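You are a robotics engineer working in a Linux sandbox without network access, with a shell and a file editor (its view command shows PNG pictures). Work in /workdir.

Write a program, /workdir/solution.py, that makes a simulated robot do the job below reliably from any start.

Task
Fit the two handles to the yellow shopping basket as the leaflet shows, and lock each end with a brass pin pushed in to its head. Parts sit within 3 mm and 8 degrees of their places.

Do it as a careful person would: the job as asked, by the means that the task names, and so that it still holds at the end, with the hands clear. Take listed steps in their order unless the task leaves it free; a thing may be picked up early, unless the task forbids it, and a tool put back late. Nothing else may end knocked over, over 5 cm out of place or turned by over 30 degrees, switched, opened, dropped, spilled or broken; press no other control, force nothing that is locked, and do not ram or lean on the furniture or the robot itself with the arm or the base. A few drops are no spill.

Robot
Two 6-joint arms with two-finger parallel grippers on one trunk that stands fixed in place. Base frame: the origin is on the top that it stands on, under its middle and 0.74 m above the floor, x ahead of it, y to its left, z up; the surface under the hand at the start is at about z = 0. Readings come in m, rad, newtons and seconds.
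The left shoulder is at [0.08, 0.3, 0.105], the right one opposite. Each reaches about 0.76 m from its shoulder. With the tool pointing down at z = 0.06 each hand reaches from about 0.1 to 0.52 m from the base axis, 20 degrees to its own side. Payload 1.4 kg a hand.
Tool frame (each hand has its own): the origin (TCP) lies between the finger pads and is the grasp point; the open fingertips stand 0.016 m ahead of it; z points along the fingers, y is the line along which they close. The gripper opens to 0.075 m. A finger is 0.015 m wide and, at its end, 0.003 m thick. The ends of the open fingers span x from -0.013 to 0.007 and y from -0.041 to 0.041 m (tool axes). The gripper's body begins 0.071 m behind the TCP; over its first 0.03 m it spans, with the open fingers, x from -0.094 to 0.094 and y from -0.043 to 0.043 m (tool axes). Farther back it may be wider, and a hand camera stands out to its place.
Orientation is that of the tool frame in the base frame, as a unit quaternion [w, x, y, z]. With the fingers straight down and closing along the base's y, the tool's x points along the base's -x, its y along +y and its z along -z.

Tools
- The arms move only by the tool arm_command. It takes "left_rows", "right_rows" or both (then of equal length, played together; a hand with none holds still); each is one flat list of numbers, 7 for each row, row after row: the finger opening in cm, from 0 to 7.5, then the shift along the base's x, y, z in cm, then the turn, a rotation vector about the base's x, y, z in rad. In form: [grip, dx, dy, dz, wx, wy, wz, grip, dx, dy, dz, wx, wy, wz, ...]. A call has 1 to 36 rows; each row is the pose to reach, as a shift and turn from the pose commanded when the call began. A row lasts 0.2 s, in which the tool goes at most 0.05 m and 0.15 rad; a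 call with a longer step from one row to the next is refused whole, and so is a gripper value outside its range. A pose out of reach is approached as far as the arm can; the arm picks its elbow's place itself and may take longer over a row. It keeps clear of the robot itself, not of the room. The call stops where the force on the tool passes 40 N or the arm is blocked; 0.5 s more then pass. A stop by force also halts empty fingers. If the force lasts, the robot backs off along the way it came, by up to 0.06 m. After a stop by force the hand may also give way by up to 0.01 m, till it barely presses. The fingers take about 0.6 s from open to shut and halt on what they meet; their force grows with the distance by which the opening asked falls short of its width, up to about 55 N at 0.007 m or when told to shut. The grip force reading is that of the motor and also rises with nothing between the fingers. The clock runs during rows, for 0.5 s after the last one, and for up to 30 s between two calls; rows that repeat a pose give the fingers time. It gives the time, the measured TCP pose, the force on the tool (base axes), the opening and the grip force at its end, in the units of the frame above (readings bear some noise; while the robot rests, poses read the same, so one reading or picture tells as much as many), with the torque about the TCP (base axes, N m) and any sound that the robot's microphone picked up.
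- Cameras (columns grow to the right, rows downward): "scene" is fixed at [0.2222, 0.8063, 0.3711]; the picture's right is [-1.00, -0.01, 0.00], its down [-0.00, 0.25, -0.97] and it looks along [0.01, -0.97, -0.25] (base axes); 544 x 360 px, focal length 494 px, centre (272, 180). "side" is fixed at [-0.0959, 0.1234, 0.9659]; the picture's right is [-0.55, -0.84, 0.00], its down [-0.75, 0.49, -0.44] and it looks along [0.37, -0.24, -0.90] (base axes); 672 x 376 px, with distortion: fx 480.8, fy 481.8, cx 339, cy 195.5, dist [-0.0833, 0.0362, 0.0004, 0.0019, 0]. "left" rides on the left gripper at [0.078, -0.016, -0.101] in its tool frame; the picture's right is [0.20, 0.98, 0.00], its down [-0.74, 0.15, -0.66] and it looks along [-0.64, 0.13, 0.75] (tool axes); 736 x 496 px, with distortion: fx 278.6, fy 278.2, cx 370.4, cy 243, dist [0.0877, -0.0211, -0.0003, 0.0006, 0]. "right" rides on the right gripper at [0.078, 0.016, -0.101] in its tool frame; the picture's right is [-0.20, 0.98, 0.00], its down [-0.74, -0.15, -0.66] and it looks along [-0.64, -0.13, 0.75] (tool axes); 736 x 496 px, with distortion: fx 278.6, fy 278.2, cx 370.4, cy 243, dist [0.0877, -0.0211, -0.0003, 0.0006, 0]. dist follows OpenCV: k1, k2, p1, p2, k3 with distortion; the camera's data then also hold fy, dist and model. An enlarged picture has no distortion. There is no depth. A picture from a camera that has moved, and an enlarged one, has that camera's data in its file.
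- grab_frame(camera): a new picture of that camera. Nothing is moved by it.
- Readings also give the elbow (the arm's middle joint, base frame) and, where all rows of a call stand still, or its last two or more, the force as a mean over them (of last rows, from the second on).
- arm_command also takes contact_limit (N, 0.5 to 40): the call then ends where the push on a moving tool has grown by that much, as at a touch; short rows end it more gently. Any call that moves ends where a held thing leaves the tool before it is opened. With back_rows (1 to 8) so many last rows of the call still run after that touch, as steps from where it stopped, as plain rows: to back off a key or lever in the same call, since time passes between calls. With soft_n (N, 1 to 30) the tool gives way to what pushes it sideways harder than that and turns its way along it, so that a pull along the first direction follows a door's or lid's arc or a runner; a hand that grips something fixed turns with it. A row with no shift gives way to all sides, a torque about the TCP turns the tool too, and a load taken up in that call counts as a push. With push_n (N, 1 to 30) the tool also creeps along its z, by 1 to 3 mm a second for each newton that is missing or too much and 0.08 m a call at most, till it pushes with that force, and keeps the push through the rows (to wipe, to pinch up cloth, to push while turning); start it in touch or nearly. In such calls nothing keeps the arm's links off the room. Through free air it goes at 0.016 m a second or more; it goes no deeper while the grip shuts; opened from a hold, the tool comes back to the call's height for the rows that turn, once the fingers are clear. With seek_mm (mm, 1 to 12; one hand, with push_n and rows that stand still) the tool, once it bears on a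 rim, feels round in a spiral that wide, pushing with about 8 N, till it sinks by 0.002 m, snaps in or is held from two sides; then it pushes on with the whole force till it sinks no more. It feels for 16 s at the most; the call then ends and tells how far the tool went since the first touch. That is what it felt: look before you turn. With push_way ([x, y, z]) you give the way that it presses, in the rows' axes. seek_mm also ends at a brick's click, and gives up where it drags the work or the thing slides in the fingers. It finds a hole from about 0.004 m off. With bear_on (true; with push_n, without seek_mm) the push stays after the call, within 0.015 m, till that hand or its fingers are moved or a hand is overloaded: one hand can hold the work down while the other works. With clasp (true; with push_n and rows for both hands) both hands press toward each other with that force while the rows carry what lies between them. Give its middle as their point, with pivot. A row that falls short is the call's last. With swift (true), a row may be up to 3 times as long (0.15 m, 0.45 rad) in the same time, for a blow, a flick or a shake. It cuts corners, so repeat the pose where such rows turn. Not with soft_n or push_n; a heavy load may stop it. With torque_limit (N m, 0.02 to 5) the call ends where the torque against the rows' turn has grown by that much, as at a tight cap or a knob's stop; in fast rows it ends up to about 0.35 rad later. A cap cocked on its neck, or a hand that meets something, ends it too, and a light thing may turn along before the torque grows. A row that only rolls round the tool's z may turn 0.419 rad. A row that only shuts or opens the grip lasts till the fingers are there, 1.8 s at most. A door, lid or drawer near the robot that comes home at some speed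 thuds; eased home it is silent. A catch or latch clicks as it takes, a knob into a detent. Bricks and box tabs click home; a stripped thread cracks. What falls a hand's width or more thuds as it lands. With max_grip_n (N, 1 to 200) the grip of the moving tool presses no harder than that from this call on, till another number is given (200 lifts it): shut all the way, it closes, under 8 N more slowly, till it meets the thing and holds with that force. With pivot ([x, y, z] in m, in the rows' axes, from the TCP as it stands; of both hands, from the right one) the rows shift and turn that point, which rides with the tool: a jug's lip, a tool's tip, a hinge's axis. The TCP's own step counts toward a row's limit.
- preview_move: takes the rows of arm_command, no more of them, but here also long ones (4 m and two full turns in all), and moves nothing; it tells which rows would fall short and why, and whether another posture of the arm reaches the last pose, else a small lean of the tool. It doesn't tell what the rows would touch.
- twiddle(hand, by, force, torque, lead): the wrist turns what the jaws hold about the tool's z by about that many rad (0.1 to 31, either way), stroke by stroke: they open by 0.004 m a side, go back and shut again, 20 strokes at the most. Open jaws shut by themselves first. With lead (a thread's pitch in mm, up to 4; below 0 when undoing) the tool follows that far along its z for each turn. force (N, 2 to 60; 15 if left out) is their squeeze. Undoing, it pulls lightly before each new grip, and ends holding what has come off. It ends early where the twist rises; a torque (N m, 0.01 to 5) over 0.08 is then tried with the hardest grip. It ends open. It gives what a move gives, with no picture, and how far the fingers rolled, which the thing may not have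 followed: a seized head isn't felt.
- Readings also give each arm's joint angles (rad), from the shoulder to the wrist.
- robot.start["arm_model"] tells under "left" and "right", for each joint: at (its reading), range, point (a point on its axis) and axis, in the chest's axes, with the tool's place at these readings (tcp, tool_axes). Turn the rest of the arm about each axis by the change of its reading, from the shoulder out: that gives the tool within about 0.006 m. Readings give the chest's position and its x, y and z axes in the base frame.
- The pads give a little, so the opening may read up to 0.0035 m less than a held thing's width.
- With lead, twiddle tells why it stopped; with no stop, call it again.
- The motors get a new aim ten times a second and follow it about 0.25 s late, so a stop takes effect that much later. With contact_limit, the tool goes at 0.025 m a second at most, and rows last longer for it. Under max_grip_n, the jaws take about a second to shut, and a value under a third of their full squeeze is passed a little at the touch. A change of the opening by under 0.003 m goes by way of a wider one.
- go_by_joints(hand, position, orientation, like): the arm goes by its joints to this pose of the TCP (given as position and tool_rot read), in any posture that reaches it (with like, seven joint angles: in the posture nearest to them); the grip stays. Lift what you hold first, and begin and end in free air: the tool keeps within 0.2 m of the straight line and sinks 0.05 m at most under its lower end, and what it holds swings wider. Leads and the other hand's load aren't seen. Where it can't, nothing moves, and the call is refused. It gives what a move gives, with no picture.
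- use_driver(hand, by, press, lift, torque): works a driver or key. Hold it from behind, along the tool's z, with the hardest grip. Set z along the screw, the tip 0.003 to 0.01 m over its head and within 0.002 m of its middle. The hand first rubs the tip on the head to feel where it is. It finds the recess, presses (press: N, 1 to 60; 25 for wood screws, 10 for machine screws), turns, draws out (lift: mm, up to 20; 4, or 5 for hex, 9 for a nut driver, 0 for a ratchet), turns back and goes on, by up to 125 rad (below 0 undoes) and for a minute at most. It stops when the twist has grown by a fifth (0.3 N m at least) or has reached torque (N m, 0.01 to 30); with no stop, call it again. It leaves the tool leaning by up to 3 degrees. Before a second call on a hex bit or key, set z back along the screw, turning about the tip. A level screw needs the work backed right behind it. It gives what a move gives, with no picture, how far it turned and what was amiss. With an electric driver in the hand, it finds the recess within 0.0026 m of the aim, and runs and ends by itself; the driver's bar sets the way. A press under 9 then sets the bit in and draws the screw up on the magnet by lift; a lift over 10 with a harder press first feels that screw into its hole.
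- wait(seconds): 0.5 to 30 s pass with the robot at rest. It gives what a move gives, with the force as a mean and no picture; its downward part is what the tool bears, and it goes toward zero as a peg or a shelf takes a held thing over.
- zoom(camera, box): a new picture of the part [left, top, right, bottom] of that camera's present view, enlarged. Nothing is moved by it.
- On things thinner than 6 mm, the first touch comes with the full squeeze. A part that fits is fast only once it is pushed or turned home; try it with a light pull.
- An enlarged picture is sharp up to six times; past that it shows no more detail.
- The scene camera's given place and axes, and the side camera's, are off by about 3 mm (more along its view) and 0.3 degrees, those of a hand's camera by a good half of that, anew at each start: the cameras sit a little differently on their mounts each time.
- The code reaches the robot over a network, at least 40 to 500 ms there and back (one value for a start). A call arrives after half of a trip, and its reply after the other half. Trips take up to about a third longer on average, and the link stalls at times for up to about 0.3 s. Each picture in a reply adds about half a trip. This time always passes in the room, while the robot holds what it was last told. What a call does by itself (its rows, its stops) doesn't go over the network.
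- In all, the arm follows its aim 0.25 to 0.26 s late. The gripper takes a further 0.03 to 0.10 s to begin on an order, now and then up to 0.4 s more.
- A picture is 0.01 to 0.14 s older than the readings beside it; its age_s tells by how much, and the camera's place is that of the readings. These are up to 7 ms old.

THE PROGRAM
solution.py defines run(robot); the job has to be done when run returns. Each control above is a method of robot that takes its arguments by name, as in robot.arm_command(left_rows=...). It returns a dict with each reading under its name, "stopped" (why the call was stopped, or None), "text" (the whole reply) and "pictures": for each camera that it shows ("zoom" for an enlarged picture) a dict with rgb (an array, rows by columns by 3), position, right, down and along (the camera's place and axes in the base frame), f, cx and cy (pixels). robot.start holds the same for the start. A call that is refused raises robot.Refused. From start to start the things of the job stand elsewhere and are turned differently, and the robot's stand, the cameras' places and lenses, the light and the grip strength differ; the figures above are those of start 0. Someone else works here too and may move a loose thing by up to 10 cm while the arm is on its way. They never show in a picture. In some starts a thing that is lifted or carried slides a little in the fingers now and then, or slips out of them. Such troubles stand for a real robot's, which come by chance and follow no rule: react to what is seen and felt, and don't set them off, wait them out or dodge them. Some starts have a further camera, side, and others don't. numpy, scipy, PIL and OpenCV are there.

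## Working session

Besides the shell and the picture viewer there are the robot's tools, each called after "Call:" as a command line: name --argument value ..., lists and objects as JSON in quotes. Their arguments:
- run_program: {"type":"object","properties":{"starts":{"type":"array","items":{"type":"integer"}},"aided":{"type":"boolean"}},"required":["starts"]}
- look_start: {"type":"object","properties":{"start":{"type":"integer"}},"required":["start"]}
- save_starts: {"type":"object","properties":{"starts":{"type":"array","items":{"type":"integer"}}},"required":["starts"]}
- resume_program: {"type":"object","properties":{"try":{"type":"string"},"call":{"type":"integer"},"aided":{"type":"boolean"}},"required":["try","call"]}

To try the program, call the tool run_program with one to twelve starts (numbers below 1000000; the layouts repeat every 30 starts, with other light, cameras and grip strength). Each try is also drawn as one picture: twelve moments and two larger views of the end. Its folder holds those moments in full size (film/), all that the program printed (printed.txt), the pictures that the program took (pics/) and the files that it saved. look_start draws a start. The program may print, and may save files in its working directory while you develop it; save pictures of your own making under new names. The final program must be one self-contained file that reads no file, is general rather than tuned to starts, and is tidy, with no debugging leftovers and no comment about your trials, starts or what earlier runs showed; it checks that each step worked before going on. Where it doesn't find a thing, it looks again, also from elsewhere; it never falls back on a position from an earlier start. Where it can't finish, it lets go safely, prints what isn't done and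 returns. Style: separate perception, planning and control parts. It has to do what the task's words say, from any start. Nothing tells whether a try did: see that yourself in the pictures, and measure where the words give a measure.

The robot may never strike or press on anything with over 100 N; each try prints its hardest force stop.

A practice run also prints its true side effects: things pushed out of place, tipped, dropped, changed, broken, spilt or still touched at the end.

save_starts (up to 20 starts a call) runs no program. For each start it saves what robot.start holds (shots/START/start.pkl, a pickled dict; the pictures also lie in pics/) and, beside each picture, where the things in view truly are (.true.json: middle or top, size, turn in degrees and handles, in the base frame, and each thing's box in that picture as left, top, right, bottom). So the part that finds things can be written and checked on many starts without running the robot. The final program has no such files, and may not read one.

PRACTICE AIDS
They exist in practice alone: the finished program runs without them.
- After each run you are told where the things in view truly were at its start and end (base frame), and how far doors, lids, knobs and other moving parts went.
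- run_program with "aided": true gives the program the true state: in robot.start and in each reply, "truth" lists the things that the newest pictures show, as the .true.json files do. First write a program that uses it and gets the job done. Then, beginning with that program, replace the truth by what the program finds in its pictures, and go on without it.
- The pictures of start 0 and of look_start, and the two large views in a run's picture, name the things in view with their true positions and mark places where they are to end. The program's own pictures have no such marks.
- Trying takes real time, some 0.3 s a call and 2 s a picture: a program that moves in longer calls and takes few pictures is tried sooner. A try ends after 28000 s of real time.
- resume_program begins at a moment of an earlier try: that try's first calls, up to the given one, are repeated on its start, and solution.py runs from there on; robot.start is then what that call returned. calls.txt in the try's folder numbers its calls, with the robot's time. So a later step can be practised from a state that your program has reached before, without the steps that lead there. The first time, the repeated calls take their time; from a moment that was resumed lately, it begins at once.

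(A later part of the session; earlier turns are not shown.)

```bash
cd /workdir && cat src/36_table.py src/50_kinematics.py
```

```text
# =============================================================================
# Perception: what stands on the table
# =============================================================================

CELL = 4 * MM
ON_TABLE = np.array([0.02, 0.02, 0.003, 0.01, 0.01, 0.2])


def table_grid(step, height=0.0):
    xs, ys = np.meshgrid(np.arange(-0.02, 0.66, step), np.arange(-0.76, 0.64, step), indexing="ij")
    return np.stack([xs, ys, np.full(xs.shape, height)], -1)


def in_work_area(points):
    x, y = points[..., 0], points[..., 1]
    return (x > 0.02) & (x < 0.56) & (np.hypot(x - 0.06, np.abs(y) - 0.22) < 0.5) & (np.abs(y) < 0.55)


def votes(pictures, points, colour, hiding=()):
    """For each point: how many pictures show it, and how many of them in that colour."""
    seen, agreeing = np.zeros((2, *points.shape[:-1]), np.float32)
    for picture in pictures:
        shown = picture.sees(points, hiding)
        seen += shown
        agreeing[shown] += colour(picture.colours(points[shown]))
    return seen, agreeing


def best_matches(evidence, pattern, reach, yaws, count):
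    """The places, and their scores up to 1, where a map of the table agrees best with a pattern that may be turned."""
    steps = CELL * np.arange(-int(reach / CELL), int(reach / CELL) + 1)
    around = np.stack([*np.meshgrid(steps, steps, indexing="ij"), np.zeros((len(steps), len(steps)))], -1)
    scores = []
    for yaw in yaws:
        weights = pattern(*np.moveaxis(around @ turn(yaw * EZ), -1, 0)[:2]).astype(np.float32)
        weights /= np.where(weights > 0, 2 * (weights > 0).sum(), 2 * (weights < 0).sum())
        scores.append(cv2.filter2D(evidence.astype(np.float32), -1, weights, borderType=cv2.BORDER_CONSTANT))
    cells = table_grid(CELL)
    best, choice = np.max(scores, 0) * in_work_area(cells), np.argmax(scores, 0)
    for _ in range(count):
        index = np.unravel_index(best.argmax(), best.shape)
        yield upright(*cells[index][:2], yaws[choice[index]]), best[index]
        best = best * (length(cells - cells[index]) > reach)


def holder_pattern(x, y):
    beyond = np.maximum(np.abs(x) - HOLDER_SIZE[0] / 2, np.abs(y) - HOLDER_SIZE[1] / 2)
    return 1.0 * ((beyond < 0) & (beyond > -0.02)) - ((beyond > 0) & (beyond < 0.02))


def leaflet_pattern(x, y):
    inside = (x > 0) & (np.abs(y) < LEAFLET_HALF)
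    return 1.0 * (inside & (x < 0.024)) - (~inside & (np.abs(x) < 0.024) & (np.abs(y) < LEAFLET_HALF + 0.04))


def find_holders(pictures):
    seen, wood = votes(pictures, table_grid(CELL, HOLDER_SIZE[2]), wood_colour)
    evidence = (2 * wood - seen) / (seen + 0.3)
    return [fit_holder(pictures, frame).frame
            for frame, score in best_matches(evidence, holder_pattern, 0.11, np.radians(np.arange(-90, 90, 4)), 2) if score > 0.3]


def fit_holder(pictures, guess):
    fit = fit_outline(HOLDER, pictures, guess, ON_TABLE, MM * np.array([10, 6, 4, 2.5]))
    return replace(fit, frame=upright(*fit.frame[:2, 3], yaw_of(fit.frame)))


def stored(holder):
    """The two places in a holder where its handle may stand."""
    return [holder @ pose((0, side * HOLDER_OFFSET, STORED_Z)) for side in (-1, 1)]


def find_handle(pictures, holder):
    """The handle that stands in the holder, or None."""
    angles = np.linspace(0, np.pi, 25)
    arch = np.c_[SOCKET_X * np.cos(angles), 0 * angles, ARCH_Z + SOCKET_X * np.sin(angles)]
    counts = [np.sum(votes(pictures, carry(place, arch), handle_colour), 1) for place in stored(holder)]
    shares = [agreeing / (seen + 10) for seen, agreeing in counts]
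    return stored(holder)[int(np.argmax(shares))] if max(shares) > 0.2 else None


class Ground:
    """What the pictures tell of each cell of the table top: bare, taken by something, or neither."""

    def __init__(self, pictures, hiding):
        self.pictures, self.cells = pictures, table_grid(CELL, 6 * MM)
        seen, table = votes(pictures, self.cells, table_colour, hiding)
        self.bare = (table > 0.5) & (table > 0.5 * seen)
        self.taken = (seen > 0) & ~self.bare

    def leaflet(self):
        evidence = (1.0 * self.taken - self.bare) * (np.abs(self.cells[..., 1]) < 0.42)
        return next(best_matches(evidence, leaflet_pattern, 0.26, np.radians(np.arange(-24, 25, 2)), 1))[0]

    def right_end(self):
        """How far the table is seen to reach to the right."""
        rows = (self.cells[:, 0, 0] > 0.15) & (self.cells[:, 0, 0] < 0.5)
        return self.cells[0, np.argmax(self.bare[rows].mean(0) > 0.5), 1]

    def clutter(self, known):
        """Boxes around whatever stands on the table apart from the known boxes."""
        taken = self.taken & (self.cells[..., 0] > 0.03) & (self.cells[..., 0] < 0.6)
        for box in known:
            taken[taken] = box.distance(self.cells[taken]) > 0.012
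        taken = cv2.morphologyEx(taken.astype(np.uint8), cv2.MORPH_OPEN, np.ones((2, 2), np.uint8), borderValue=0)
        count, labels = cv2.connectedComponents(taken)
        patches = [self.cells[labels == label] for label in range(1, count)]
        return [self._box_on(patch) for patch in patches if len(patch) > 5]

    def _box_on(self, patch):
        """A box on the cells, as high as no picture shows the table through it."""
        levels = np.arange(0.024, 0.3, 0.004)
        columns = patch[::len(patch) // 150 + 1, None] * (1, 1, 0) + levels[:, None] * EZ
        empty = votes(self.pictures, columns, table_colour)[1] > 0.5
        empty[:, -1] = True
        (x, y), size, degrees = cv2.minAreaRect(patch[:, :2].astype(np.float32))
        height = np.percentile(levels[empty.argmax(1)], 95)
        return Box(upright(x, y, np.radians(degrees), height / 2), np.r_[np.add(size, 3 * CELL), height] / 2)


def brass_spots(picture):
    """Places on the table that show a whole patch of brass colour of about a pin's size."""
    brass = ((deep_brass_colour(picture.rgb) > 0.5) & (picture.free > 0)).astype(np.uint8)
    _, _, stats, middles = cv2.connectedComponentsWithStats(cv2.morphologyEx(brass, cv2.MORPH_CLOSE, np.ones((5, 5))))
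    places = picture.on_level(middles, HEAD_RADIUS)
    areas = stats[:, cv2.CC_STAT_AREA] * ((places - picture.eye) @ picture.camera[:3, 2] / picture.focal[0]) ** 2
    places = places[(areas > 25 * MM ** 2) & (areas < 700 * MM ** 2) & in_work_area(places)]
    ring = np.array([(np.cos(angle), np.sin(angle), 0) for angle in np.arange(0, 6.28, 0.2)])
    return [place for place in places if picture.sees(place + 0.014 * ring).all()
            and table_colour(picture.colours(place + 0.024 * ring)).mean() > 0.3]


def fit_pin(picture, place):
    """The best fit of a lying pin to the brass patch that an enlarged picture shows nearest to the place."""
    brass = ((deep_brass_colour(cv2.GaussianBlur(picture.rgb, (0, 0), 1.5)) > 0.5) & (picture.free > 0)).astype(np.uint8)
    scale = picture.focal[0] / length(place - picture.eye)
    count, labels, stats, middles = cv2.connectedComponentsWithStats(cv2.dilate(brass, np.ones((int(3 * MM * scale) | 1,) * 2)))
    misses = np.where(stats[:, cv2.CC_STAT_AREA] > (8 * MM * scale) ** 2, length(middles - picture.pixels(place)), np.inf)[1:]
    if count < 2 or misses.min() > 0.025 * scale:
        return Fit(np.eye(4))
    patch = picture.on_level(np.argwhere((labels == misses.argmin() + 1) & (brass > 0))[:, ::-1], HEAD_RADIUS)
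    middle = patch.mean(0)
    along = np.linalg.svd(patch - middle, full_matrices=False)[2][0]
    guesses = [upright(*middle[:2], np.arctan2(along[1], along[0]) + yaw, HEAD_RADIUS) @ pose(-3 * MM * EX)
               for yaw in (0, np.pi, 0.5, -0.5, np.pi + 0.5, np.pi - 0.5)]
    spread = np.array([0.01, 0.01, 0.002, 0.001, 0.01, 0.5])
    fits = [fit_outline(PIN, [picture], guess, spread, MM * np.array([6, 4, 3, 2, 1, 0.6])) for guess in guesses]
    return max(fits, key=lambda fit: fit.edges)


def is_pin(fit):
    return fit.likeness > 0.55 and fit.edges >= 45


def lying(pin):
    return upright(*pin[:2, 3], yaw_of(pin), HEAD_RADIUS)

# =============================================================================
# Planning: the arms' geometry
# =============================================================================

SIDES = {"left": 1.0, "right": -1.0}
OPEN = 0.075
# Joints: azimuth, shoulder, elbow, wrist pitch, wrist lean, roll.
JOINT_LOW = np.array([-2.0, -1.536, 0.035, -1.536, -1.536, -2.059])
JOINT_HIGH = np.array([2.0, 2.059, 3.054, 1.536, 1.536, 2.059])
UPPER_ARM, FOREARM, WRIST_DROP = 0.264, np.array([0.245, 0, 0.06]), 0.074
WRIST_TO_TCP = np.array([0.044, 0, 0.1662])
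FINGERS_DOWN = np.diag([-1.0, 1.0, -1.0])
JOINT_OFFSETS = np.array([(0, 0, 0), (0.02, 0, 0.105), (0, 0, UPPER_ARM), FOREARM, (0, 0, -WRIST_DROP), (0, 0, 0)])
JOINT_AXES = (2, 1, 1, 1, 0, 2)
JOINT_ZEROS = np.array([0, 0, np.pi / 2, np.pi / 2, 0, 0])


def arm_base(side):
    return np.array([0.06, 0.3 * side, 0.0])


def rest_joints(side):
    return np.array([0.15 * side, -0.5, 1.55, 1.3, 0, 0])


def link_frames(side, joints):
    """Frames of the six links and of the tool, for joint angles of any array shape."""
    angles = np.asarray(joints) - JOINT_ZEROS
    frame = np.broadcast_to(pose(arm_base(side)), (*angles.shape[:-1], 4, 4))
    frames = []
    for index, axis in enumerate(JOINT_AXES):
        step = np.tile(pose(JOINT_OFFSETS[index]), (*angles.shape[:-1], 1, 1))
        a, b = (axis + 1) % 3, (axis + 2) % 3
        step[..., a, a] = step[..., b, b] = np.cos(angles[..., index])
        step[..., b, a] = np.sin(angles[..., index])
        step[..., a, b] = -step[..., b, a]
        frame = frame @ step
        frames.append(frame)
    return [*frames, frame @ pose(FINGERS_DOWN @ WRIST_TO_TCP, FINGERS_DOWN)]


def tool_frame(side, joints):
    return link_frames(side, joints)[-1]


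def joints_for(side, tools):
    """Joint angles, elbow up, for tool poses of any array shape; not a number where out of reach."""
    wrist = tools[..., :3, 3] - tools[..., :3, :3] @ WRIST_TO_TCP - arm_base(side)
    azimuth = np.arctan2(wrist[..., 1], wrist[..., 0])
    rows = tools[..., :3, :3] @ FINGERS_DOWN
    cos, sin = np.cos(azimuth)[..., None], np.sin(azimuth)[..., None]
    ahead, aside = cos * rows[..., 0, :] + sin * rows[..., 1, :], cos * rows[..., 1, :] - sin * rows[..., 0, :]
    lean = -np.arcsin(np.clip(aside[..., 2], -1, 1))
    pitch, roll = np.arctan2(ahead[..., 2], rows[..., 2, 2]), np.arctan2(aside[..., 0], aside[..., 1])
    out = length(wrist[..., :2]) - JOINT_OFFSETS[1, 0] + WRIST_DROP * np.sin(pitch)
    up = wrist[..., 2] - JOINT_OFFSETS[1, 2] + WRIST_DROP * np.cos(pitch)
    span = np.hypot(out, up)
    spread = (UPPER_ARM ** 2 + span ** 2 - FOREARM @ FOREARM) / (2 * UPPER_ARM * span)
    shoulder = np.arctan2(out, up) - np.arccos(np.where(np.abs(spread) < 0.99, spread, np.nan))
    rise = np.arctan2(up - UPPER_ARM * np.cos(shoulder), out - UPPER_ARM * np.sin(shoulder))
    elbow = np.arctan2(FOREARM[2], FOREARM[0]) - rise - shoulder + np.pi / 2
    return np.stack([azimuth, shoulder, elbow, pitch + np.pi - shoulder - elbow, lean, roll], -1)


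def joint_room(joints):
    """The smallest distance of any joint from its end; below zero where out of reach."""
    return np.nan_to_num(np.minimum(joints - JOINT_LOW, JOINT_HIGH - joints).min(-1), nan=-1.0)


def hull_points(pieces, spacing):
    """Points along all lines between the corners of each convex piece, thinned to about the spacing."""
    blend = np.linspace(0, 1, 21)[:, None, None, None]
    cloud = np.concatenate([(blend * piece[:, None] + (1 - blend) * piece).reshape(-1, 3) for piece in pieces])
    kept, gaps = [], np.full(len(cloud), np.inf)
    for point in np.concatenate(pieces):
        if len(kept) == 0 or length(np.array(kept) - point).min() > 2 * MM:
            kept.append(point)
            gaps = np.minimum(gaps, length(cloud - point))
    while gaps.max() > spacing:
        kept.append(cloud[gaps.argmax()])
        gaps = np.minimum(gaps, length(cloud - kept[-1]))
    return np.array(kept)


def beads(start, end, count, radius):
    return np.c_[np.linspace(start, end, count), np.full(count, radius)]


FINGER_POINTS = np.r_[hull_points(FINGER_PIECES[:1], 6 * MM), hull_points([*FINGER_PIECES[1:], CARRIAGE], 14 * MM)]
PALM_POINTS = hull_points([PALM], 18 * MM)
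# Balls (x, y, z, radius) that fill each link, by the link's index.
LINK_BALLS = {1: beads((0, 0, 0.03), (0, 0, UPPER_ARM), 6, 0.042),
              2: beads((0.04, 0, 0.06), FOREARM, 6, 0.037),
              3: np.r_[beads((0.035, 0, -0.025), (0.055, 0, -0.074), 2, 0.035), beads((0.07, 0, -0.074), 0, 1, 0.033)]}


def hand_balls(side, gap):
    """Balls that make up the hand, in tool axes: fingers first."""
    finger = FINGER_POINTS + gap / 2 * EY
    camera = (0.086, -0.0176 * side, -0.11)
    return np.r_[np.c_[np.r_[finger, finger * (1, -1, 1), PALM_POINTS], np.zeros(2 * len(finger) + len(PALM_POINTS))],
                 beads((-0.044, 0, -0.11), (-0.044, 0, -0.185), 4, 0.032), beads((-0.08, 0, -0.105), 0, 1, 0.022),
                 beads((-0.005, 0, -0.11), camera, 9, 0.007), beads(camera, 0, 1, 0.019)]


def placed(frames, balls):
    """Balls given in the frames (N, 4, 4), in base axes: (N, M, 4)."""
    centres = balls[:, :3] @ frames[:, :3, :3].transpose(0, 2, 1) + frames[:, None, :3, 3]
    return np.concatenate([centres, np.broadcast_to(balls[:, 3:], (*centres.shape[:2], 1))], -1)
```

```bash
cd /workdir && cat src/52_paths.py src/55_calibration.py src/56_views.py src/58_scene.py
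```

```text
# =============================================================================
# Planning: room to move
# =============================================================================

PLENTY, GUIDED = 22 * MM, 7 * MM
JOINT_LEVERS = np.array([0.35, 0.35, 0.3, 0.22, 0.16, 0.11])


@dataclass
class Box:
    """An obstacle. Slack is credited to the distance from one that the hand's camera has in sight."""
    frame: np.ndarray
    half: np.ndarray
    slack: float = 0.0

    def bounds(self):
        return self.frame[:3, 3], np.abs(self.frame[:3, :3]) @ self.half

    def distance(self, points):
        beyond = np.abs((points - self.frame[:3, 3]) @ self.frame[:3, :3]) - self.half
        return length(np.maximum(beyond, 0)) + np.minimum(beyond.max(-1), 0) + self.slack

    def corners(self):
        return carry(self.frame, CUBE * self.half)

    def hides(self, eye, points):
        """Which of the points lie behind the box for an eye at that place."""
        start = (eye - self.frame[:3, 3]) @ self.frame[:3, :3]
        sight = (points - self.frame[:3, 3]) @ self.frame[:3, :3] - start + 1e-9
        first, second = (-self.half - start) / sight, (self.half - start) / sight
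        enter, leave = np.minimum(first, second).max(-1), np.maximum(first, second).min(-1)
        return (enter < leave) & (leave > 0) & (enter < 1)


def box_between(frame, low, high):
    low, high = np.array(low, float), np.array(high, float)
    return Box(frame @ pose((low + high) / 2), np.abs(high - low) / 2)


def box_along(start, end, half_width):
    start, end = np.array(start, float), np.array(end, float)
    along = unit(end - start)
    across = unit(np.cross(along, EX if abs(along[0]) < 0.9 else EY))
    return Box(pose((start + end) / 2, np.c_[along, across, np.cross(along, across)]),
               np.array([length(end - start) / 2, half_width, half_width]))


def basket_boxes(frame):
    x, y = BASKET_HALF + 2.5 * MM
    walls = [((-x, side * y, 0), (x, side * (y - 5 * MM), BASKET_HEIGHT)) for side in (-1, 1)]
    walls += [((side * x, -y, 0), (side * (x - 5 * MM), y, BASKET_HEIGHT)) for side in (-1, 1)]
    return [box_between(frame, *ends) for ends in [*walls, *socket_boxes()]]


def basket_hull(frame):
    return box_between(frame, (*-BASKET_HALF - 2 * MM, 0), (*BASKET_HALF + 2 * MM, BASKET_HEIGHT))


def holder_box(frame):
    return box_between(frame, HOLDER_SIZE * (-0.5, -0.5, 0), HOLDER_SIZE * (0.5, 0.5, 1))


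def wall_box(y):
    return box_between(np.eye(4), (-0.3, y - 0.3, 0), (0.9, y, 0.8))


def leaflet_boxes(frame):
    """The leaning board and the stand behind it; the frame is at the middle of its foot, x pointing behind it."""
    board = frame @ pose(rotation=turn(LEAFLET_LEAN * EY))
    return [box_between(board, (0, -LEAFLET_HALF, 0), (0.1, LEAFLET_HALF, LEAFLET_SLOPE)),
            box_between(frame, (0.1, -LEAFLET_HALF, 0), (0.2, LEAFLET_HALF, 0.18))]


def handle_boxes(frame):
    angles = np.linspace(0, np.pi, 7)
    line = np.r_[[SOCKET_X * EX], np.c_[SOCKET_X * np.cos(angles), 0 * angles, ARCH_Z + SOCKET_X * np.sin(angles)], [-SOCKET_X * EX]]
    return [Box(frame @ pose((a + b) / 2, np.c_[unit(b - a), EY, np.cross(unit(b - a), EY)]),
                np.array([length(b - a) / 2 + MM, HANDLE_THICKNESS / 2, LEG_WIDTH / 2 + MM])) for a, b in zip(line, line[1:])]


def pin_boxes(frame):
    return [box_between(frame, (-HEAD_HALF, -HEAD_RADIUS, -HEAD_RADIUS), (PIN_TIP, HEAD_RADIUS, HEAD_RADIUS))]


def robot_boxes():
    """The post and the arms' feet."""
    feet = [box_between(pose(arm_base(side)), (-0.045, -0.047, 0), (0.057, 0.047, 0.148)) for side in (-1, 1)]
    skirts = [Box(pose(arm_base(side), turn(np.pi / 4 * EX)), np.array([0.045, 0.085, 0.085])) for side in (-1, 1)]
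    post = [box_between(upright(0, 0, yaw), (-0.048, -0.028, 0), (0.048, 0.028, 0.09)) for yaw in np.radians([0, 60, 120])]
    plates = [Box(pose(arm_base(side)), np.array([0.037, 0.101, 0.006])) for side in (-1, 1)]
    return [*feet, *skirts, *plates, *post, box_along((0, 0, 0.05), (-0.17, 0, 0.55), 0.027)]


ROBOT_BOXES = robot_boxes()


def arm_boxes(side, joints, gap):
    """A resting arm as an obstacle for the other one."""
    frames = link_frames(side, joints)
    shoulder, elbow, wrist, hand = (frames[index][:3, 3] for index in (1, 2, 3, 4))
    wide = max(0.045, gap / 2 + 0.027)
    tool = frames[-1]
    return [box_along(shoulder, elbow, 0.04), box_along(carry(frames[2], (0, 0, 0.05)), wrist, 0.038),
            box_between(frames[3], (-0.035, -0.036, -0.105), (0.1, 0.036, 0.035)),
            box_along(hand, carry(tool, (-0.044, 0, -0.08)), 0.032),
            box_between(tool, (-0.095, -wide, -0.12), (0.008, wide, -0.03)),
            box_between(tool, (-0.052, -gap / 2 - 0.017, -0.03), (0.006, gap / 2 + 0.017, 0.016)),
            box_along(carry(tool, (0, 0, -0.11)), carry(tool, (0.105, -0.02 * side, -0.11)), 0.018)]


def clearance(balls, obstacles, room):
    """Lowers each entry of room to the distance of that set of balls (N, M, 4) from the obstacles."""
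    if not balls.size:
        return room
    centres, radii = balls[..., :3], balls[..., 3]
    low, high = (centres - radii[..., None]).min(1), (centres + radii[..., None]).max(1)
    for obstacle in obstacles:
        middle, span = obstacle.bounds()
        rows = np.flatnonzero((np.maximum(low - middle, middle - high) - span).max(1) < room)
        if len(rows):
            near = (np.abs(centres[rows] - middle) - span).max(-1) - radii[rows] < room[rows, None]
            index, columns = np.nonzero(near)
            rows = rows[index]
            np.minimum.at(room, rows, obstacle.distance(centres[rows, columns]) - radii[rows, columns])
    return room


@dataclass
class Space:
    """What one arm has to keep clear of, with its opening and the balls of what it carries."""
    side: float
    obstacles: list
    gap: float
    load: np.ndarray = field(default_factory=lambda: np.zeros((0, 4)))
    offsets: np.ndarray = field(default_factory=lambda: np.zeros(6))

    def joints(self, tools):
        return joints_for(self.side, tools)

    def room(self, joints, enough=0.03, near_tips=0.0):
        """The distance to the nearest obstacle for each set of joint angles, up to enough.

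        Fingertips and what they hold are guided by sight, so near_tips is credited to them.
        """
        shape = np.shape(joints)[:-1]
        joints = np.reshape(joints, (-1, 6))
        result = np.full(len(joints), -1.0)
        valid = np.flatnonzero(joint_room(joints - self.offsets) > 0)
        for chunk in np.array_split(valid, len(valid) // 300 + 1) if len(valid) else ():
            result[chunk] = self._room(joints[chunk], enough, near_tips)
        return result.reshape(shape)

    def _room(self, joints, enough, near_tips):
        frames = link_frames(self.side, joints)
        hand = hand_balls(self.side, self.gap)
        guided = np.r_[np.clip(1.3 - length(hand[:, [0, 2]]) / 0.06, 0, 1), np.ones(len(self.load))]
        balls = placed(frames[-1], np.r_[hand, self.load])
        room = np.minimum(enough, (balls[..., 2] - balls[..., 3] + 0.03 * guided * (near_tips > 0)).min(1))
        balls[..., 3] -= near_tips * guided
        upper, fore, wrist = (placed(frames[index], balls) for index, balls in LINK_BALLS.items())
        links = np.concatenate([upper[:, 2:], fore, wrist], 1)
        room = clearance(balls, self.obstacles, room)
        room = clearance(links, self.obstacles, np.minimum(room, (links[..., 2] - links[..., 3]).min(1)))
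        # The robot guards its own body by the joints' readings.
        frames = link_frames(self.side, joints - self.offsets)
        upper, fore, wrist = (placed(frames[index], balls) for index, balls in LINK_BALLS.items())
        hand = placed(frames[-1], np.r_[hand[hand[:, 3] == 0][::3], hand[hand[:, 3] > 0]])
        link = np.concatenate([upper, fore[:, :4]], 1)
        apart = length(hand[:, :, None, :3] - link[:, None, :, :3]) - hand[:, :, None, 3] - link[:, None, :, 3]
        room = np.minimum(room, apart.min((1, 2)) - 2 * MM)
        room = clearance(balls[:, len(guided) - len(self.load):], ROBOT_BOXES, room)
        return clearance(np.concatenate([hand, wrist, fore], 1), ROBOT_BOXES, room)

    def load_room(self, balls):
        return clearance(balls, self.obstacles + ROBOT_BOXES, np.full(len(balls), PLENTY)).min()

    def least_room(self, ways, room=None):
        """For each way, a row of tool poses with guided fingertips, the least room on it; no more than the room given."""
        joints = self.joints(ways)
        room = np.minimum(PLENTY if room is None else room, 0.14 * joint_room(joints - self.offsets).min(1) + 2 * MM)
        for column in joints.swapaxes(0, 1):
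            open_ways = room > 0
            room[open_ways] = np.minimum(room[open_ways], self.room(column[open_ways], PLENTY, GUIDED))
        return room

    def path(self, start, goal, margin, rng):
        """Corners of a free way through joint space, or None. Near a cramped end the margin shrinks."""
        ends = np.array([start, goal])
        end_rooms = self.room(ends, margin) - 1.5 * MM

        def free(joints):
            away = np.abs((joints[:, None] - ends) * JOINT_LEVERS).sum(-1)
            return (self.room(joints, margin) >= np.minimum(margin, (end_rooms + 0.05 * away).min(1))).all()

        def passable(first, second):
            way = np.linspace(first, second, int(np.abs((second - first) * JOINT_LEVERS).sum() / 0.012) + 2)
            return free(way[2::5]) and free(way)

        if passable(start, goal):
            return [start, goal]
        trees = [[(start, None)], [(goal, None)]]
        for attempt in range(600):
            grown, other = trees[attempt % 2], trees[1 - attempt % 2]
            near = start + np.clip(rng.uniform(-0.3, 1.3), 0, 1) * (goal - start)
            aim = near + rng.uniform(0.2, 1) * (rng.normal(size=6) * (0.3, 0.35, 0.35, 0.4, 0.4, 0.5) - (0, 0.2, 0.35, 0.1, 0, 0))
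            aim = np.clip(aim, JOINT_LOW + 0.1, JOINT_HIGH - 0.1)
            if free(aim[None]) and link_to(grown, aim, passable) and link_to(other, aim, passable):
                return shortened(branch(trees[0])[::-1] + branch(trees[1])[1:], passable)
        return None


def link_to(tree, aim, passable):
    for index in np.argsort([length((node - aim) * JOINT_LEVERS) for node, _ in tree])[:2]:
        if passable(tree[index][0], aim):
            tree.append((aim, index))
            return True
    return False


def branch(tree):
    """The nodes from the newest one back to the root."""
    index, nodes = len(tree) - 1, []
    while index is not None:
        node, index = tree[index]
        nodes.append(node)
    return nodes


def shortened(corners, passable):
    for index in range(len(corners) - 2, 0, -1):
        before, corner, after = corners[index - 1:index + 2]
        closer = (before + after) / 4 + corner / 2
        if passable(before, after):
            del corners[index]
        elif passable(before, closer) and passable(closer, after):
            corners[index] = closer
    return corners


def between(start, end, count):
    """Poses on the straight line from one pose to another, both included."""
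    spin = rotvec(end @ inverse(start))
    return np.array([pose(start[:3, 3] + share * (end[:3, 3] - start[:3, 3]), turn(share * spin) @ start[:3, :3])
                     for share in np.linspace(0, 1, count + 1)])


# =============================================================================
# Perception: where the hands truly are
# =============================================================================

class Calibration:
    """A Kalman filter over both arms' errors and the basket's place, fed by sights of the basket.

    Per arm: joint offsets, passing joint errors (play and sag), the foot's tilt and the camera's seat.
    """

    OFFSET, PASSING, FOOT, SEAT, SIZE = slice(0, 6), slice(6, 12), slice(12, 15), slice(15, 21), 21
    PASSING_SPREAD = np.radians([0.18, 0.15, 0.15, 0.25, 0.2, 0.2])
    SPREAD = np.r_[np.radians([1.2, 0.8, 0.8, 1.2, 2.0, 2.0]), PASSING_SPREAD, np.radians([0.3, 0.3, 0.01]),
                   np.full(3, 1.3 * MM), np.radians([0.15, 0.15, 0.15])]
    BASKET = slice(2 * SIZE, 2 * SIZE + 3)

    def __init__(self):
        self.state = np.zeros(2 * self.SIZE + 3)
        self.covariance = np.diag(np.r_[self.SPREAD, self.SPREAD, np.ones(3)] ** 2)

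    def _of(self, side):
        return slice(0, self.SIZE) if side > 0 else slice(self.SIZE, 2 * self.SIZE)

    def _foot(self, side, errors):
        return pose(arm_base(side), turn(errors[self.FOOT])) @ pose(-arm_base(side))

    def true_tool(self, side, joints, state=None):
        errors = (self.state if state is None else state)[self._of(side)]
        return self._foot(side, errors) @ tool_frame(side, joints + errors[self.OFFSET] + errors[self.PASSING])

    def read_tools(self, side, tools):
        """The poses to command so that the tool truly comes to these."""
        errors = self.state[self._of(side)]
        joints = joints_for(side, inverse(self._foot(side, errors)) @ tools)
        return tool_frame(side, joints - errors[self.OFFSET] - errors[self.PASSING])

    def offsets(self, side):
        return self.state[self._of(side)][self.OFFSET].copy()

    def seat(self, side, state=None):
        return nudge((self.state if state is None else state)[self._of(side)][self.SEAT])

    @property
    def basket(self):
        return upright(*self.state[self.BASKET])

    def moved(self, side, travel):
        """Passing errors fade as the joints travel."""
        keep = np.exp(-np.minimum(np.abs(travel) / 0.01, 0.3) - np.abs(travel).sum() / 1.5)
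        index = np.arange(len(self.state))[self._of(side)][self.PASSING]
        self.state[index] *= keep
        self.covariance[index] *= keep[:, None]
        self.covariance[:, index] *= keep
        self.covariance[index, index] += (1 - keep ** 2) * self.PASSING_SPREAD ** 2

    def basket_moved(self, frame):
        """Forgets where the basket stood and starts again from that pose."""
        self.state[self.BASKET] = (*frame[:2, 3], yaw_of(frame))
        self.covariance[self.BASKET] = self.covariance[:, self.BASKET] = 0
        self.covariance[self.BASKET, self.BASKET] = np.diag([0.05, 0.05, 0.3]) ** 2

    def sight(self, side, joints, mount, seen, information, limit=40.0):
        """Learns from the standing basket's pose in the camera's axes. Tells whether it agreed with what was known."""
        def miss(state):
            camera = self.true_tool(side, joints, state) @ mount @ self.seat(side, state)
            return six(inverse(camera @ seen) @ upright(*state[self.BASKET]))

        noise = 3 * np.linalg.inv(information) + np.diag(np.r_[np.full(3, 0.15 * MM), np.full(3, 0.001)] ** 2)
        used = np.r_[np.arange(len(self.state))[self._of(side)], np.arange(len(self.state))[self.BASKET]]
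        state, slopes = self.state, np.zeros((6, len(self.state)))
        for _ in range(2):
            here = miss(state)
            for index in used:
                slopes[:, index] = (miss(state + 1e-5 * (np.arange(len(state)) == index)) - here) / 1e-5
            surprise = slopes @ (state - self.state) - here
            weight = np.linalg.inv(slopes @ self.covariance @ slopes.T + noise)
            gain = self.covariance @ slopes.T @ weight
            state = self.state + gain @ surprise
        self.surprise = surprise @ weight @ surprise
        if self.surprise > limit:
            return False
        self.state, self.covariance = state, self.covariance - gain @ slopes @ self.covariance
        self.covariance = (self.covariance + self.covariance.T) / 2
        return True


# =============================================================================
# Planning: where to look from
# =============================================================================

def survey_postures(side, mount, rng):
    """Postures from which the hand's camera looks down at the table."""
    joints = rng.uniform((-1.7, -1.0, 0.9, 0.0, -0.9, -1.9), (0.7, 0.5, 2.4, 1.42, 0.9, 1.9), (30000, 6)) * (side, 1, 1, 1, 1, 1)
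    tools = tool_frame(side, joints)
    cameras = tools @ mount
    ahead = cameras[:, :3, :3] @ unit(np.array([0, -0.35, 1]))
    aim = cameras[:, :3, 3] + ahead * (cameras[:, 2, 3:] - 0.05) / np.maximum(-ahead[:, 2:], 1e-3)
    joints = joints[in_work_area(aim) & (tools[:, 2, 3] > 0.15) & (cameras[:, 2, 3] > 0.17)][:2500]
    return joints[Space(side, [], OPEN).room(joints) > 0.025]


def aimed_postures(side, mount, eyes, target, rng):
    """Postures with the camera at one of the eyes and the target somewhere in its picture, above the fingers."""
    along = unit(target - eyes)
    right = unit(np.cross(along, rng.normal(size=eyes.shape)))
    aside = Rotation.from_rotvec(rng.uniform((-0.5, -0.5, 0), (-0.1, 0.5, 0), eyes.shape)).as_matrix()
    cameras = np.tile(np.eye(4), (len(eyes), 1, 1))
    cameras[:, :3, :3], cameras[:, :3, 3] = np.stack([right, np.cross(along, right), along], -1) @ aside, eyes
    joints = joints_for(side, cameras @ inverse(mount))
    return joints[joint_room(joints) > 0.12]


class Viewpoints:
    """Postures of one arm, from which to choose a place for its camera."""

    def __init__(self, side, mount, lens, joints):
        self.joints, self.cameras, self.lens = joints, tool_frame(side, joints) @ mount, lens
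        self.eyes = self.cameras[:, :3, 3]

    def sees(self, points, hiding):
        """For each posture and point: whether it shows in the picture, clear of the fingers and the boxes."""
        parts = []
        for cameras in np.array_split(self.cameras, len(self.cameras) * len(points) // 200000 + 1):
            eyes = cameras[:, None, :3, 3]
            seen = self.lens.shows(self.lens.project((points - eyes) @ cameras[:, :3, :3]))
            rows, columns = np.nonzero(seen)
            for box in hiding:
                seen[rows, columns] &= ~box.hides(eyes[rows, 0], points[columns])
            parts.append(seen)
        return np.concatenate(parts)

    def sees_basket(self, basket, hiding):
        """For each posture, the share of the basket that shows."""
        return self.sees(carry(basket_hull(basket).frame, 0.7 * CUBE * basket_hull(basket).half), hiding).mean(1)

    def travel(self, joints):
        return length((self.joints - joints) * JOINT_LEVERS)

    def ranked(self, scores, space, start, margin=0.022):
        """Indices of the free postures that score above zero, best first; near ones are preferred."""
        order = np.argsort(-scores / (1 + 0.5 * self.travel(start)))[:400]
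        order = order[scores[order] > 0]
        return order[space.room(self.joints[order], margin) >= margin]


# =============================================================================
# Planning: the scene
# =============================================================================

def seat(basket, side):
    """Where a handle stands in the sockets on one side of the basket."""
    return basket @ pose((0, side * SLOT_Y, SEATED_Z))


def hole(basket, side, end):
    """The frame of a pin that is home in a socket."""
    return basket @ upright(end * SOCKET_X, side * (SOCKET_FACE + HEAD_HALF), -side * np.pi / 2, HOLE_Z)


SOCKETS = list(itertools.product((-1, 1), (-1, 1)))
# Before the first look: the most room that the things on the table may take.
UNSEEN = [box_between(np.eye(4), (0.07, -0.5, 0), (0.6, 0.5, 0.125)), wall_box(-0.47),
          box_between(pose((0.39, 0, 0), turn(LEAFLET_LEAN * EY)), (0, -0.8, 0), (0.2, 0.8, LEAFLET_SLOPE))]


def besides(things, one):
    return [thing for thing in things if thing is not one]


@dataclass
class Scene:
    """Where things are. Handles and pins are the loose ones; fitted and pinned name the sides and sockets that hold one."""
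    basket: np.ndarray = None
    handles: list = field(default_factory=list)
    pins: list = field(default_factory=list)
    holders: list = field(default_factory=list)
    others: list = field(default_factory=lambda: list(UNSEEN))
    fitted: list = field(default_factory=list)
    pinned: list = field(default_factory=list)

    def without(self, thing):
        return replace(self, basket=None if thing is self.basket else self.basket,
                       handles=besides(self.handles, thing), pins=besides(self.pins, thing))

    def on_basket(self):
        boxes = [box for side in self.fitted for box in handle_boxes(seat(self.basket, side))]
        return boxes + [box for socket in self.pinned for box in pin_boxes(hole(self.basket, *socket))]

    def obstacles(self):
        boxes = [*self.others, *map(holder_box, self.holders)]
        boxes += [box for handle in self.handles for box in handle_boxes(handle)]
        boxes += [box for pin in self.pins for box in pin_boxes(pin)]
        return boxes if self.basket is None else boxes + basket_boxes(self.basket) + self.on_basket()

    def distance(self, points):
        """How far the points are from the nearest thing."""
        return np.min([box.distance(points) for box in [*self.obstacles(), *ROBOT_BOXES, basket_hull(self.basket)]], 0)
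```

```bash
cd /workdir && cat src/60_grips.py src/62_plans.py
```

```text
# =============================================================================
# Planning: grips
# =============================================================================

def raised(frames, *heights):
    """Each frame at each of the heights above itself: (N, heights, 4, 4)."""
    return np.array([pose(height * EZ) for height in heights]) @ frames[:, None]


def drawn_back(frames, *distances, axis=EZ):
    """Each frame drawn back along its own axis by each of the distances: (N, distances, 4, 4)."""
    return frames[:, None] @ np.array([pose(-distance * axis) for distance in distances])


@dataclass(eq=False)
class Grip:
    """The tool in a thing's frame, with open and with shut fingers. A less sure grip has a penalty, counted as lost room."""
    open: np.ndarray
    shut: np.ndarray
    opening: float
    width: float
    penalty: float = 0.0


def fingertips_at(point, rotation):
    """The tool with that turn whose fingertips' lower corner is at the point's height, and their middle over it."""
    corners = FINGER_PIECES[0][:2] @ rotation.T
    return pose(point - np.r_[corners[:, :2].mean(0), corners[:, 2].min()], rotation)


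def head_grip(tilt, lean=0, reverse=False, skew=0):
    """Across a lying pin's head; angles in degrees. Tilt lowers the camera, which is behind the pin unless reversed."""
    tilt, lean, skew = np.radians([tilt, lean, skew])
    point = np.array([-3.5 * MM, 0, 0.012 * abs(np.sin(lean)) - HEAD_RADIUS])
    tool = pose(rotation=turn(lean * EX)) @ fingertips_at(point, turn(np.pi * reverse * EZ) @ turn(-tilt * EY) @ FINGERS_DOWN)
    return Grip(upright(0, 0, skew) @ tool, tool, 0.022 + 0.012 * abs(skew), 2 * HEAD_RADIUS, 0.02 * abs(lean) + 0.012 * abs(skew))


def end_grip(tilt, side):
    """From a lying pin's tip to the back of its head."""
    point = np.array([(PIN_TIP - HEAD_HALF) / 2, 0, -HEAD_RADIUS])
    tool = fingertips_at(point, turn(side * np.pi / 2 * EZ) @ turn(-np.radians(tilt) * EY) @ FINGERS_DOWN)
    return Grip(tool, tool, 0.042, PIN_TIP + HEAD_HALF, 7 * MM)


def arch_grip(angle, tilt, reverse):
    """On a handle's arch at an angle from its top, with the tool tilted from there; in degrees."""
    frame = pose(ARCH_Z * EZ, turn(np.radians(angle) * EY)) @ pose((SOCKET_X - MM) * EZ, turn(np.radians(tilt) * EY))
    tool = frame @ pose(rotation=turn(np.pi * reverse * EZ) @ FINGERS_DOWN) @ pose((3 * MM, 0, -4 * MM))
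    return Grip(tool, tool, 0.032, HANDLE_THICKNESS, (abs(angle) + abs(tilt)) * 0.04 * MM)


def rim_grip(wall, along, tilt, reverse):
    """On one of the basket's four walls, at a distance from its middle, with the tool tilted along it."""
    frame = upright(0, 0, wall * np.pi / 2) @ pose((along, BASKET_HALF[1 - wall % 2], BASKET_HEIGHT - 0.012), turn(np.radians(tilt) * EY))
    tool = frame @ pose(rotation=turn(np.pi * reverse * EZ) @ FINGERS_DOWN) @ pose(6 * MM * EX)
    return Grip(tool, tool, 0.03, 3.5 * MM, 3 * MM * (wall % 2) + 0.1 * abs(along) + abs(tilt) * 0.04 * MM)


BOTH = (False, True)
# A pin goes into its hole from one of these grips only: with them the hand's camera sees both tip and hole.
LOCKING_GRIPS = [replace(grip, penalty=grip.penalty + (33 - tilt) * MM) for tilt in (33, 28)
                 for grip in (head_grip(tilt, lean, False, skew) for lean in (0, -10, 10) for skew in (0, -20, 20))]
PIN_GRIPS = [head_grip(*choice) for choice in itertools.product((-20, 0, 15, 30), (0, -12, 12), BOTH, (0, -20, 20))]
PIN_GRIPS += [end_grip(tilt, side) for tilt in (-20, 0, 15, 30) for side in (-1, 1)]
HANDLE_GRIPS = [arch_grip(*choice) for choice in itertools.product((-40, -25, 0, 25, 40), (-15, 0, 15), BOTH)]
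BASKET_GRIPS = [rim_grip(*choice) for choice in itertools.product(range(4), (0, -0.015, 0.015), (0, -25, 25), BOTH)]

# Balls that fill each thing when it is carried; a basket hangs a little from its rim.
PIN_BALLS = np.r_[beads(-3 * MM * EX, 3 * MM * EX, 2, HEAD_RADIUS), beads(0.012 * EX, 0.021 * EX, 2, SHANK_RADIUS)]
HANDLE_BALLS = np.array([(*carry(box.frame, share * box.half[0] * EX), 6 * MM)
                         for box in handle_boxes(np.eye(4)) for share in (-0.8, -0.4, 0, 0.4, 0.8)])


def basket_balls(scene):
    boxes = basket_boxes(np.eye(4)) + replace(scene, basket=np.eye(4)).on_basket()
    points = hull_points([box.corners() for box in boxes], 0.02)
    return np.c_[points - 0.012 * EZ * (points[:, 2:] < 0.03), np.full(len(points), 2 * MM)]


def load_of(balls, tool):
    """The balls in the axes of a tool that is given in their frame."""
    return np.c_[carry(inverse(tool), balls[:, :3]), balls[:, 3]]


# =============================================================================
# Planning: which hand takes what, how, and where to
# =============================================================================

ENOUGH = 7 * MM
ABOVE_PIN, LOOK_HEIGHT = 0.06, 0.028
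HANDLE_BACK, HANDLE_LIFT = 0.05, 0.035
HANDLE_HOVER = SOCKET_TOP - SEATED_Z + 5 * MM
RIM_BACK, BASKET_LIFT = 0.045, 0.045
# How far a pin is out of its home: before the hole, over its mouth, and deep enough to stay.
PIN_STANDOFF, PIN_HOVER, PIN_RELEASE = 0.04, PIN_TIP - HEAD_HALF + 3 * MM, 2.5 * MM
LEANS = np.radians([20, 22, 24, 26, 28, 30, 32, 35])


@dataclass
class Plan:
    """A hand takes a thing with a grip and brings it to the goal."""
    score: float
    side: float = 0.0
    thing: np.ndarray = None
    grip: Grip = None
    goal: np.ndarray = None

    def __bool__(self):
        return bool(self.score > 0)


NO_PLAN = Plan(-1.0)


def best_of(plans):
    return max(plans, key=lambda plan: plan.score, default=NO_PLAN)


def scored(room, penalty=0.0):
    """Above zero where the room is enough."""
    return np.where(room >= ENOUGH, room - ENOUGH - penalty + 0.02, -1.0)


def leaned(home, leans):
    return np.array([home @ pose(rotation=turn(lean * EX)) for lean in leans])


def pusher(tilt):
    """The tool, in a pin's frame, with its shut fingertips against the back of the head."""
    return pose((-HEAD_HALF, 0, -2.5 * MM), turn(-np.radians(tilt) * EY) @ FINGERS_DOWN) @ pose(-FINGER_PIECES[0][1])


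class Planner:
    """Chooses hands, grips and places for a scene, for arms with these joint offsets. The idle arm rests."""

    def __init__(self, scene, offsets, rng):
        self.scene, self.offsets, self.rng = scene, offsets, rng

    def given(self, **changes):
        return Planner(replace(self.scene, **changes), self.offsets, self.rng)

    def without(self, thing):
        return Planner(self.scene.without(thing), self.offsets, self.rng)

    def space(self, side, gap, load=np.zeros((0, 4))):
        return Space(side, self.scene.obstacles() + arm_boxes(-side, rest_joints(-side), OPEN), gap, load, self.offsets[side])

    def side_for(self, face):
        """The arm on that side of the basket."""
        return float(np.sign(face * self.scene.basket[1, 1]))

    # ---- pins on the table

    def pick_rooms(self, side, pin, grips):
        rooms = np.zeros(len(grips))
        for opening in {grip.opening for grip in grips}:
            rows = [index for index, grip in enumerate(grips) if grip.opening == opening]
            tools = pin @ np.array([grips[index].open for index in rows])
            rooms[rows] = self.without(pin).space(side, opening).least_room(raised(tools, 0, LOOK_HEIGHT, ABOVE_PIN))
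        return rooms

    def can_pick(self, pin):
        return any((self.pick_rooms(side, pin, grips) >= ENOUGH).any() for grips in (PIN_GRIPS[::3], PIN_GRIPS) for side in (1, -1))

    def spots(self, side, grips, count=700):
        """Places where a pin may be laid for that hand to take with one of the grips, and the room there."""
        places = self.rng.uniform((0.06, -0.45, HEAD_RADIUS), (0.46, 0.3, HEAD_RADIUS), (8 * count, 3))
        places = places[(self.scene.distance(places) > 0.04) & in_work_area(places)][:count]
        spots = np.array([upright(x, y, self.rng.uniform(-np.pi, np.pi), z) for x, y, z in places])
        space = self.space(side, 0.034)
        rooms = np.max([space.least_room(raised(spots @ grip.shut, 0, ABOVE_PIN)) for grip in grips], 0)
        return spots[rooms > ENOUGH + 3 * MM], rooms[rooms > ENOUGH + 3 * MM] - 3 * MM

    def lay(self, side, pin, grip, spots, rooms):
        """The best of the spots for a pin that is held with that grip."""
        room = self.space(side, grip.opening).least_room(raised(spots @ grip.shut, 0, ABOVE_PIN), rooms)
        scores = scored(room, grip.penalty + 0.01 * length(spots[:, :3, 3] - pin[:3, 3]))
        return Plan(scores.max(), side, pin, grip, spots[scores.argmax()]) if len(spots) else NO_PLAN

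    def shift_pin(self, pin, spots, rooms):
        """The best way to bring a pin to one of the spots."""
        plans = []
        for side in SIDES.values():
            picks = self.pick_rooms(side, pin, PIN_GRIPS)
            scores = scored(picks, np.array([grip.penalty for grip in PIN_GRIPS]))
            for index in np.argsort(-scores)[:24]:
                if scores[index] > max(0, best_of(plans).score + MM):
                    plans.append(self.without(pin).lay(side, pin, PIN_GRIPS[index], spots, np.minimum(rooms, picks[index])))
        return best_of(plans)

    def clear_away(self, pin, basket):
        """Takes a pin out of the way of the basket's next place."""
        later = self.without(pin).given(basket=basket, others=self.scene.others + [basket_hull(self.scene.basket)])
        spots, rooms = map(np.concatenate, zip(*(later.spots(side, [head_grip(0)], 250) for side in SIDES.values())))
        return self.shift_pin(pin, spots, rooms)

    # ---- pins into their holes

    def insertion(self, socket, tool):
        """The leaned home, and its room, for a pin with the tool at that pose in its frame."""
        face, end = socket
        homes = leaned(hole(self.scene.basket, *socket), -face * end * LEANS)
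        ways = drawn_back(homes, PIN_RELEASE, PIN_HOVER, PIN_STANDOFF, axis=EX) @ tool
        space = self.without(self.scene.basket).space(self.side_for(face), 0.012)
        space.obstacles += [replace(box, slack=6 * MM) for box in basket_boxes(self.scene.basket) + self.scene.on_basket()]
        rooms = space.least_room(ways)
        return homes[rooms.argmax()], rooms.max()

    def push(self, socket):
        """The leaned home and the tool in its frame with which shut fingers press a pin home."""
        choices = [(*self.insertion(socket, pusher(tilt)), tilt) for tilt in (45, 38, 30)]
        home, room, tilt = max(choices, key=lambda choice: min(choice[1], 2 * ENOUGH))
        return Plan(float(scored(room)), self.side_for(socket[0]), grip=Grip(pusher(tilt), pusher(tilt), 0, 0), goal=home)

    def lock(self, socket):
        """Takes a pin as it lies and puts it into the socket."""
        side, plans = self.side_for(socket[0]), []
        room = min(self.insertion(socket, LOCKING_GRIPS[0].shut)[1] + 6 * MM, PLENTY)
        for pin in self.scene.pins:
            scores = scored(np.minimum(self.pick_rooms(side, pin, LOCKING_GRIPS), room), np.array([grip.penalty for grip in LOCKING_GRIPS]))
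            plans.append(Plan(scores.max(), side, pin, LOCKING_GRIPS[scores.argmax()], hole(self.scene.basket, *socket)))
        return best_of(plans)

    def stage(self, socket):
        """Lays a pin so that it can be taken to the socket, or else where the socket's hand can take it at all."""
        side = self.side_for(socket[0])
        pins = sorted(self.scene.pins, key=lambda pin: -side * pin[1, 3])
        for grips, count in ((LOCKING_GRIPS[:1], 700), (LOCKING_GRIPS[:1], 2500), ([head_grip(0)], 400)):
            for pin in pins:
                plan = self.shift_pin(pin, *self.without(pin).spots(side, grips, count))
                if plan:
                    return plan
        return NO_PLAN

    # ---- handles

    def fit_handle(self, faces):
        """Takes a handle to one of these sides of the basket."""
        plans = []
        tools = np.array([grip.shut for grip in HANDLE_GRIPS])
        penalties = np.array([grip.penalty for grip in HANDLE_GRIPS])
        for handle, side in itertools.product(self.scene.handles, SIDES.values()):
            space = self.without(handle).space(side, HANDLE_GRIPS[0].opening)
            picks = space.least_room(np.concatenate([drawn_back(handle @ tools, 0, HANDLE_BACK), raised(handle @ tools, HANDLE_LIFT)], 1))
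            for face, yaw in itertools.product(faces, (0, np.pi)):
                goal = seat(self.scene.basket, face) @ upright(0, 0, yaw)
                ways = np.concatenate([raised(goal @ tools, HANDLE_HOVER + 0.015, 0), drawn_back(goal @ tools, HANDLE_BACK)], 1)
                crossing = 8 * MM * (side != self.side_for(face)) + 0.02 * length(goal[:3, 3] - handle[:3, 3])
                scores = scored(space.least_room(ways, picks), penalties + crossing)
                plans.append(Plan(scores.max(), side, handle, HANDLE_GRIPS[scores.argmax()], goal))
        return best_of(plans)

    # ---- the basket

    def work_room(self):
        """The least room at any socket that has no pin yet, once both handles are in."""
        later = self.given(handles=[], pins=[], fitted=[-1, 1])
        room = PLENTY
        for socket in sorted(set(SOCKETS) - set(self.scene.pinned)):
            room = min(room, later.insertion(socket, LOCKING_GRIPS[0].shut)[1]) if room > 0 else room
        return room

    def handles_fit(self):
        planner = self
        for _ in self.scene.handles:
            plan = planner.fit_handle(sorted({-1, 1} - set(planner.scene.fitted)))
            if not plan:
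                return False
            planner = planner.without(plan.thing).given(fitted=planner.scene.fitted + [face_of(self.scene.basket, plan.goal)])
        return True

    def carry_basket(self, goal):
        """Lifts the basket by its rim and sets it down at the goal."""
        basket, plans = self.scene.basket, []
        tools, balls = np.array([grip.shut for grip in BASKET_GRIPS]), basket_balls(self.scene)
        way = basket_way(basket, goal)
        if min(self.without(basket).space(1, 0).load_room(placed(way, balls)), PLENTY) < ENOUGH:
            return NO_PLAN
        for side in SIDES.values():
            rooms = self.without(basket).space(side, 0.004).least_room(way[None, ::2] @ tools[:, None])
            for place in (basket, goal):
                walls = Space(side, self.given(basket=place).space(side, 0).obstacles, 0.03, offsets=self.offsets[side])
                rooms = walls.least_room(drawn_back(place @ tools, 0, RIM_BACK), rooms)
            scores = scored(rooms, np.array([grip.penalty for grip in BASKET_GRIPS]))
            plans.append(Plan(scores.max(), side, basket, BASKET_GRIPS[scores.argmax()], goal))
        return best_of(plans)

    def blocking_pins(self, basket):
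        """The pins that would lie under the basket there, and those that would lie too close to it to be taken."""
        later = self.given(basket=basket, handles=[], fitted=[-1, 1])
        gaps = [basket_hull(basket).distance(carry(pin, PIN_BALLS[:, :3])).min() for pin in self.scene.pins]
        under = [pin for pin, gap in zip(self.scene.pins, gaps) if gap < 0.015 and basket is not self.scene.basket]
        return under, [pin for pin, gap in zip(self.scene.pins, gaps) if gap < 0.08 and not among(pin, under) and not later.can_pick(pin)]

    def work_place(self):
        """Where the basket should stand, and the pins that have to make way first."""
        basket = self.scene.basket
        yaws = [yaw for yaw in np.radians([0, -8, 8, 180, 172, 188]) if abs(wrap(yaw - yaw_of(basket))) < 1.85]
        places = [upright(x, y, yaw) for x in np.arange(0.22, 0.325, 0.02) for y in np.arange(-0.075, 0.08, 0.025) for yaw in yaws]
        outline = np.array(list(itertools.product(np.linspace(-0.107, 0.107, 12), np.linspace(-0.072, 0.072, 8), [0.012])))
        fixed = self.without(basket).given(pins=[]).scene.obstacles()
        places = [basket] + [place for place in places if min(box.distance(carry(place, outline)).min() for box in fixed) > 0.015]
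        movable = [pin for pin in self.scene.pins if self.can_pick(pin)]

        def least_cost(place):
            covered = sum(basket_hull(place).distance(pin[:3, 3]) < 0.015 for pin in self.scene.pins)
            return 0.0 if place is basket else 0.6 + covered + 3 * length(place[:2, 3] - (0.26, 0)) + abs(wrap(yaw_of(place), np.pi))

        best = (np.inf, None, [])
        for place in sorted(places, key=least_cost):
            if least_cost(place) >= best[0]:
                break
            room = self.given(basket=place).work_room()
            if room < ENOUGH + MM:
                continue
            under, close = self.blocking_pins(place)
            trapped = sum(not among(pin, movable) for pin in close)
            cost = least_cost(place) + len(close) + 4 * trapped + max(0.0, 1 - (room - ENOUGH) / (6 * MM))
            if cost >= best[0] or not all(among(pin, movable) for pin in under):
                continue
            first = under + [pin for pin in close if among(pin, movable)]
            cleared = self.given(pins=[pin for pin in self.scene.pins if not among(pin, first)])
            if (place is basket or cleared.carry_basket(place)) and cleared.given(basket=place).handles_fit():
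                best = (cost, place, first)
        return best[1:]


def among(thing, things):
    return any(thing is other for other in things)


def face_of(basket, frame):
    return int(np.sign(carry(inverse(basket), frame[:3, 3])[1]))


def basket_way(start, goal):
    return between(shifted(start, BASKET_LIFT * EZ), shifted(goal, BASKET_LIFT * EZ), 12)
```

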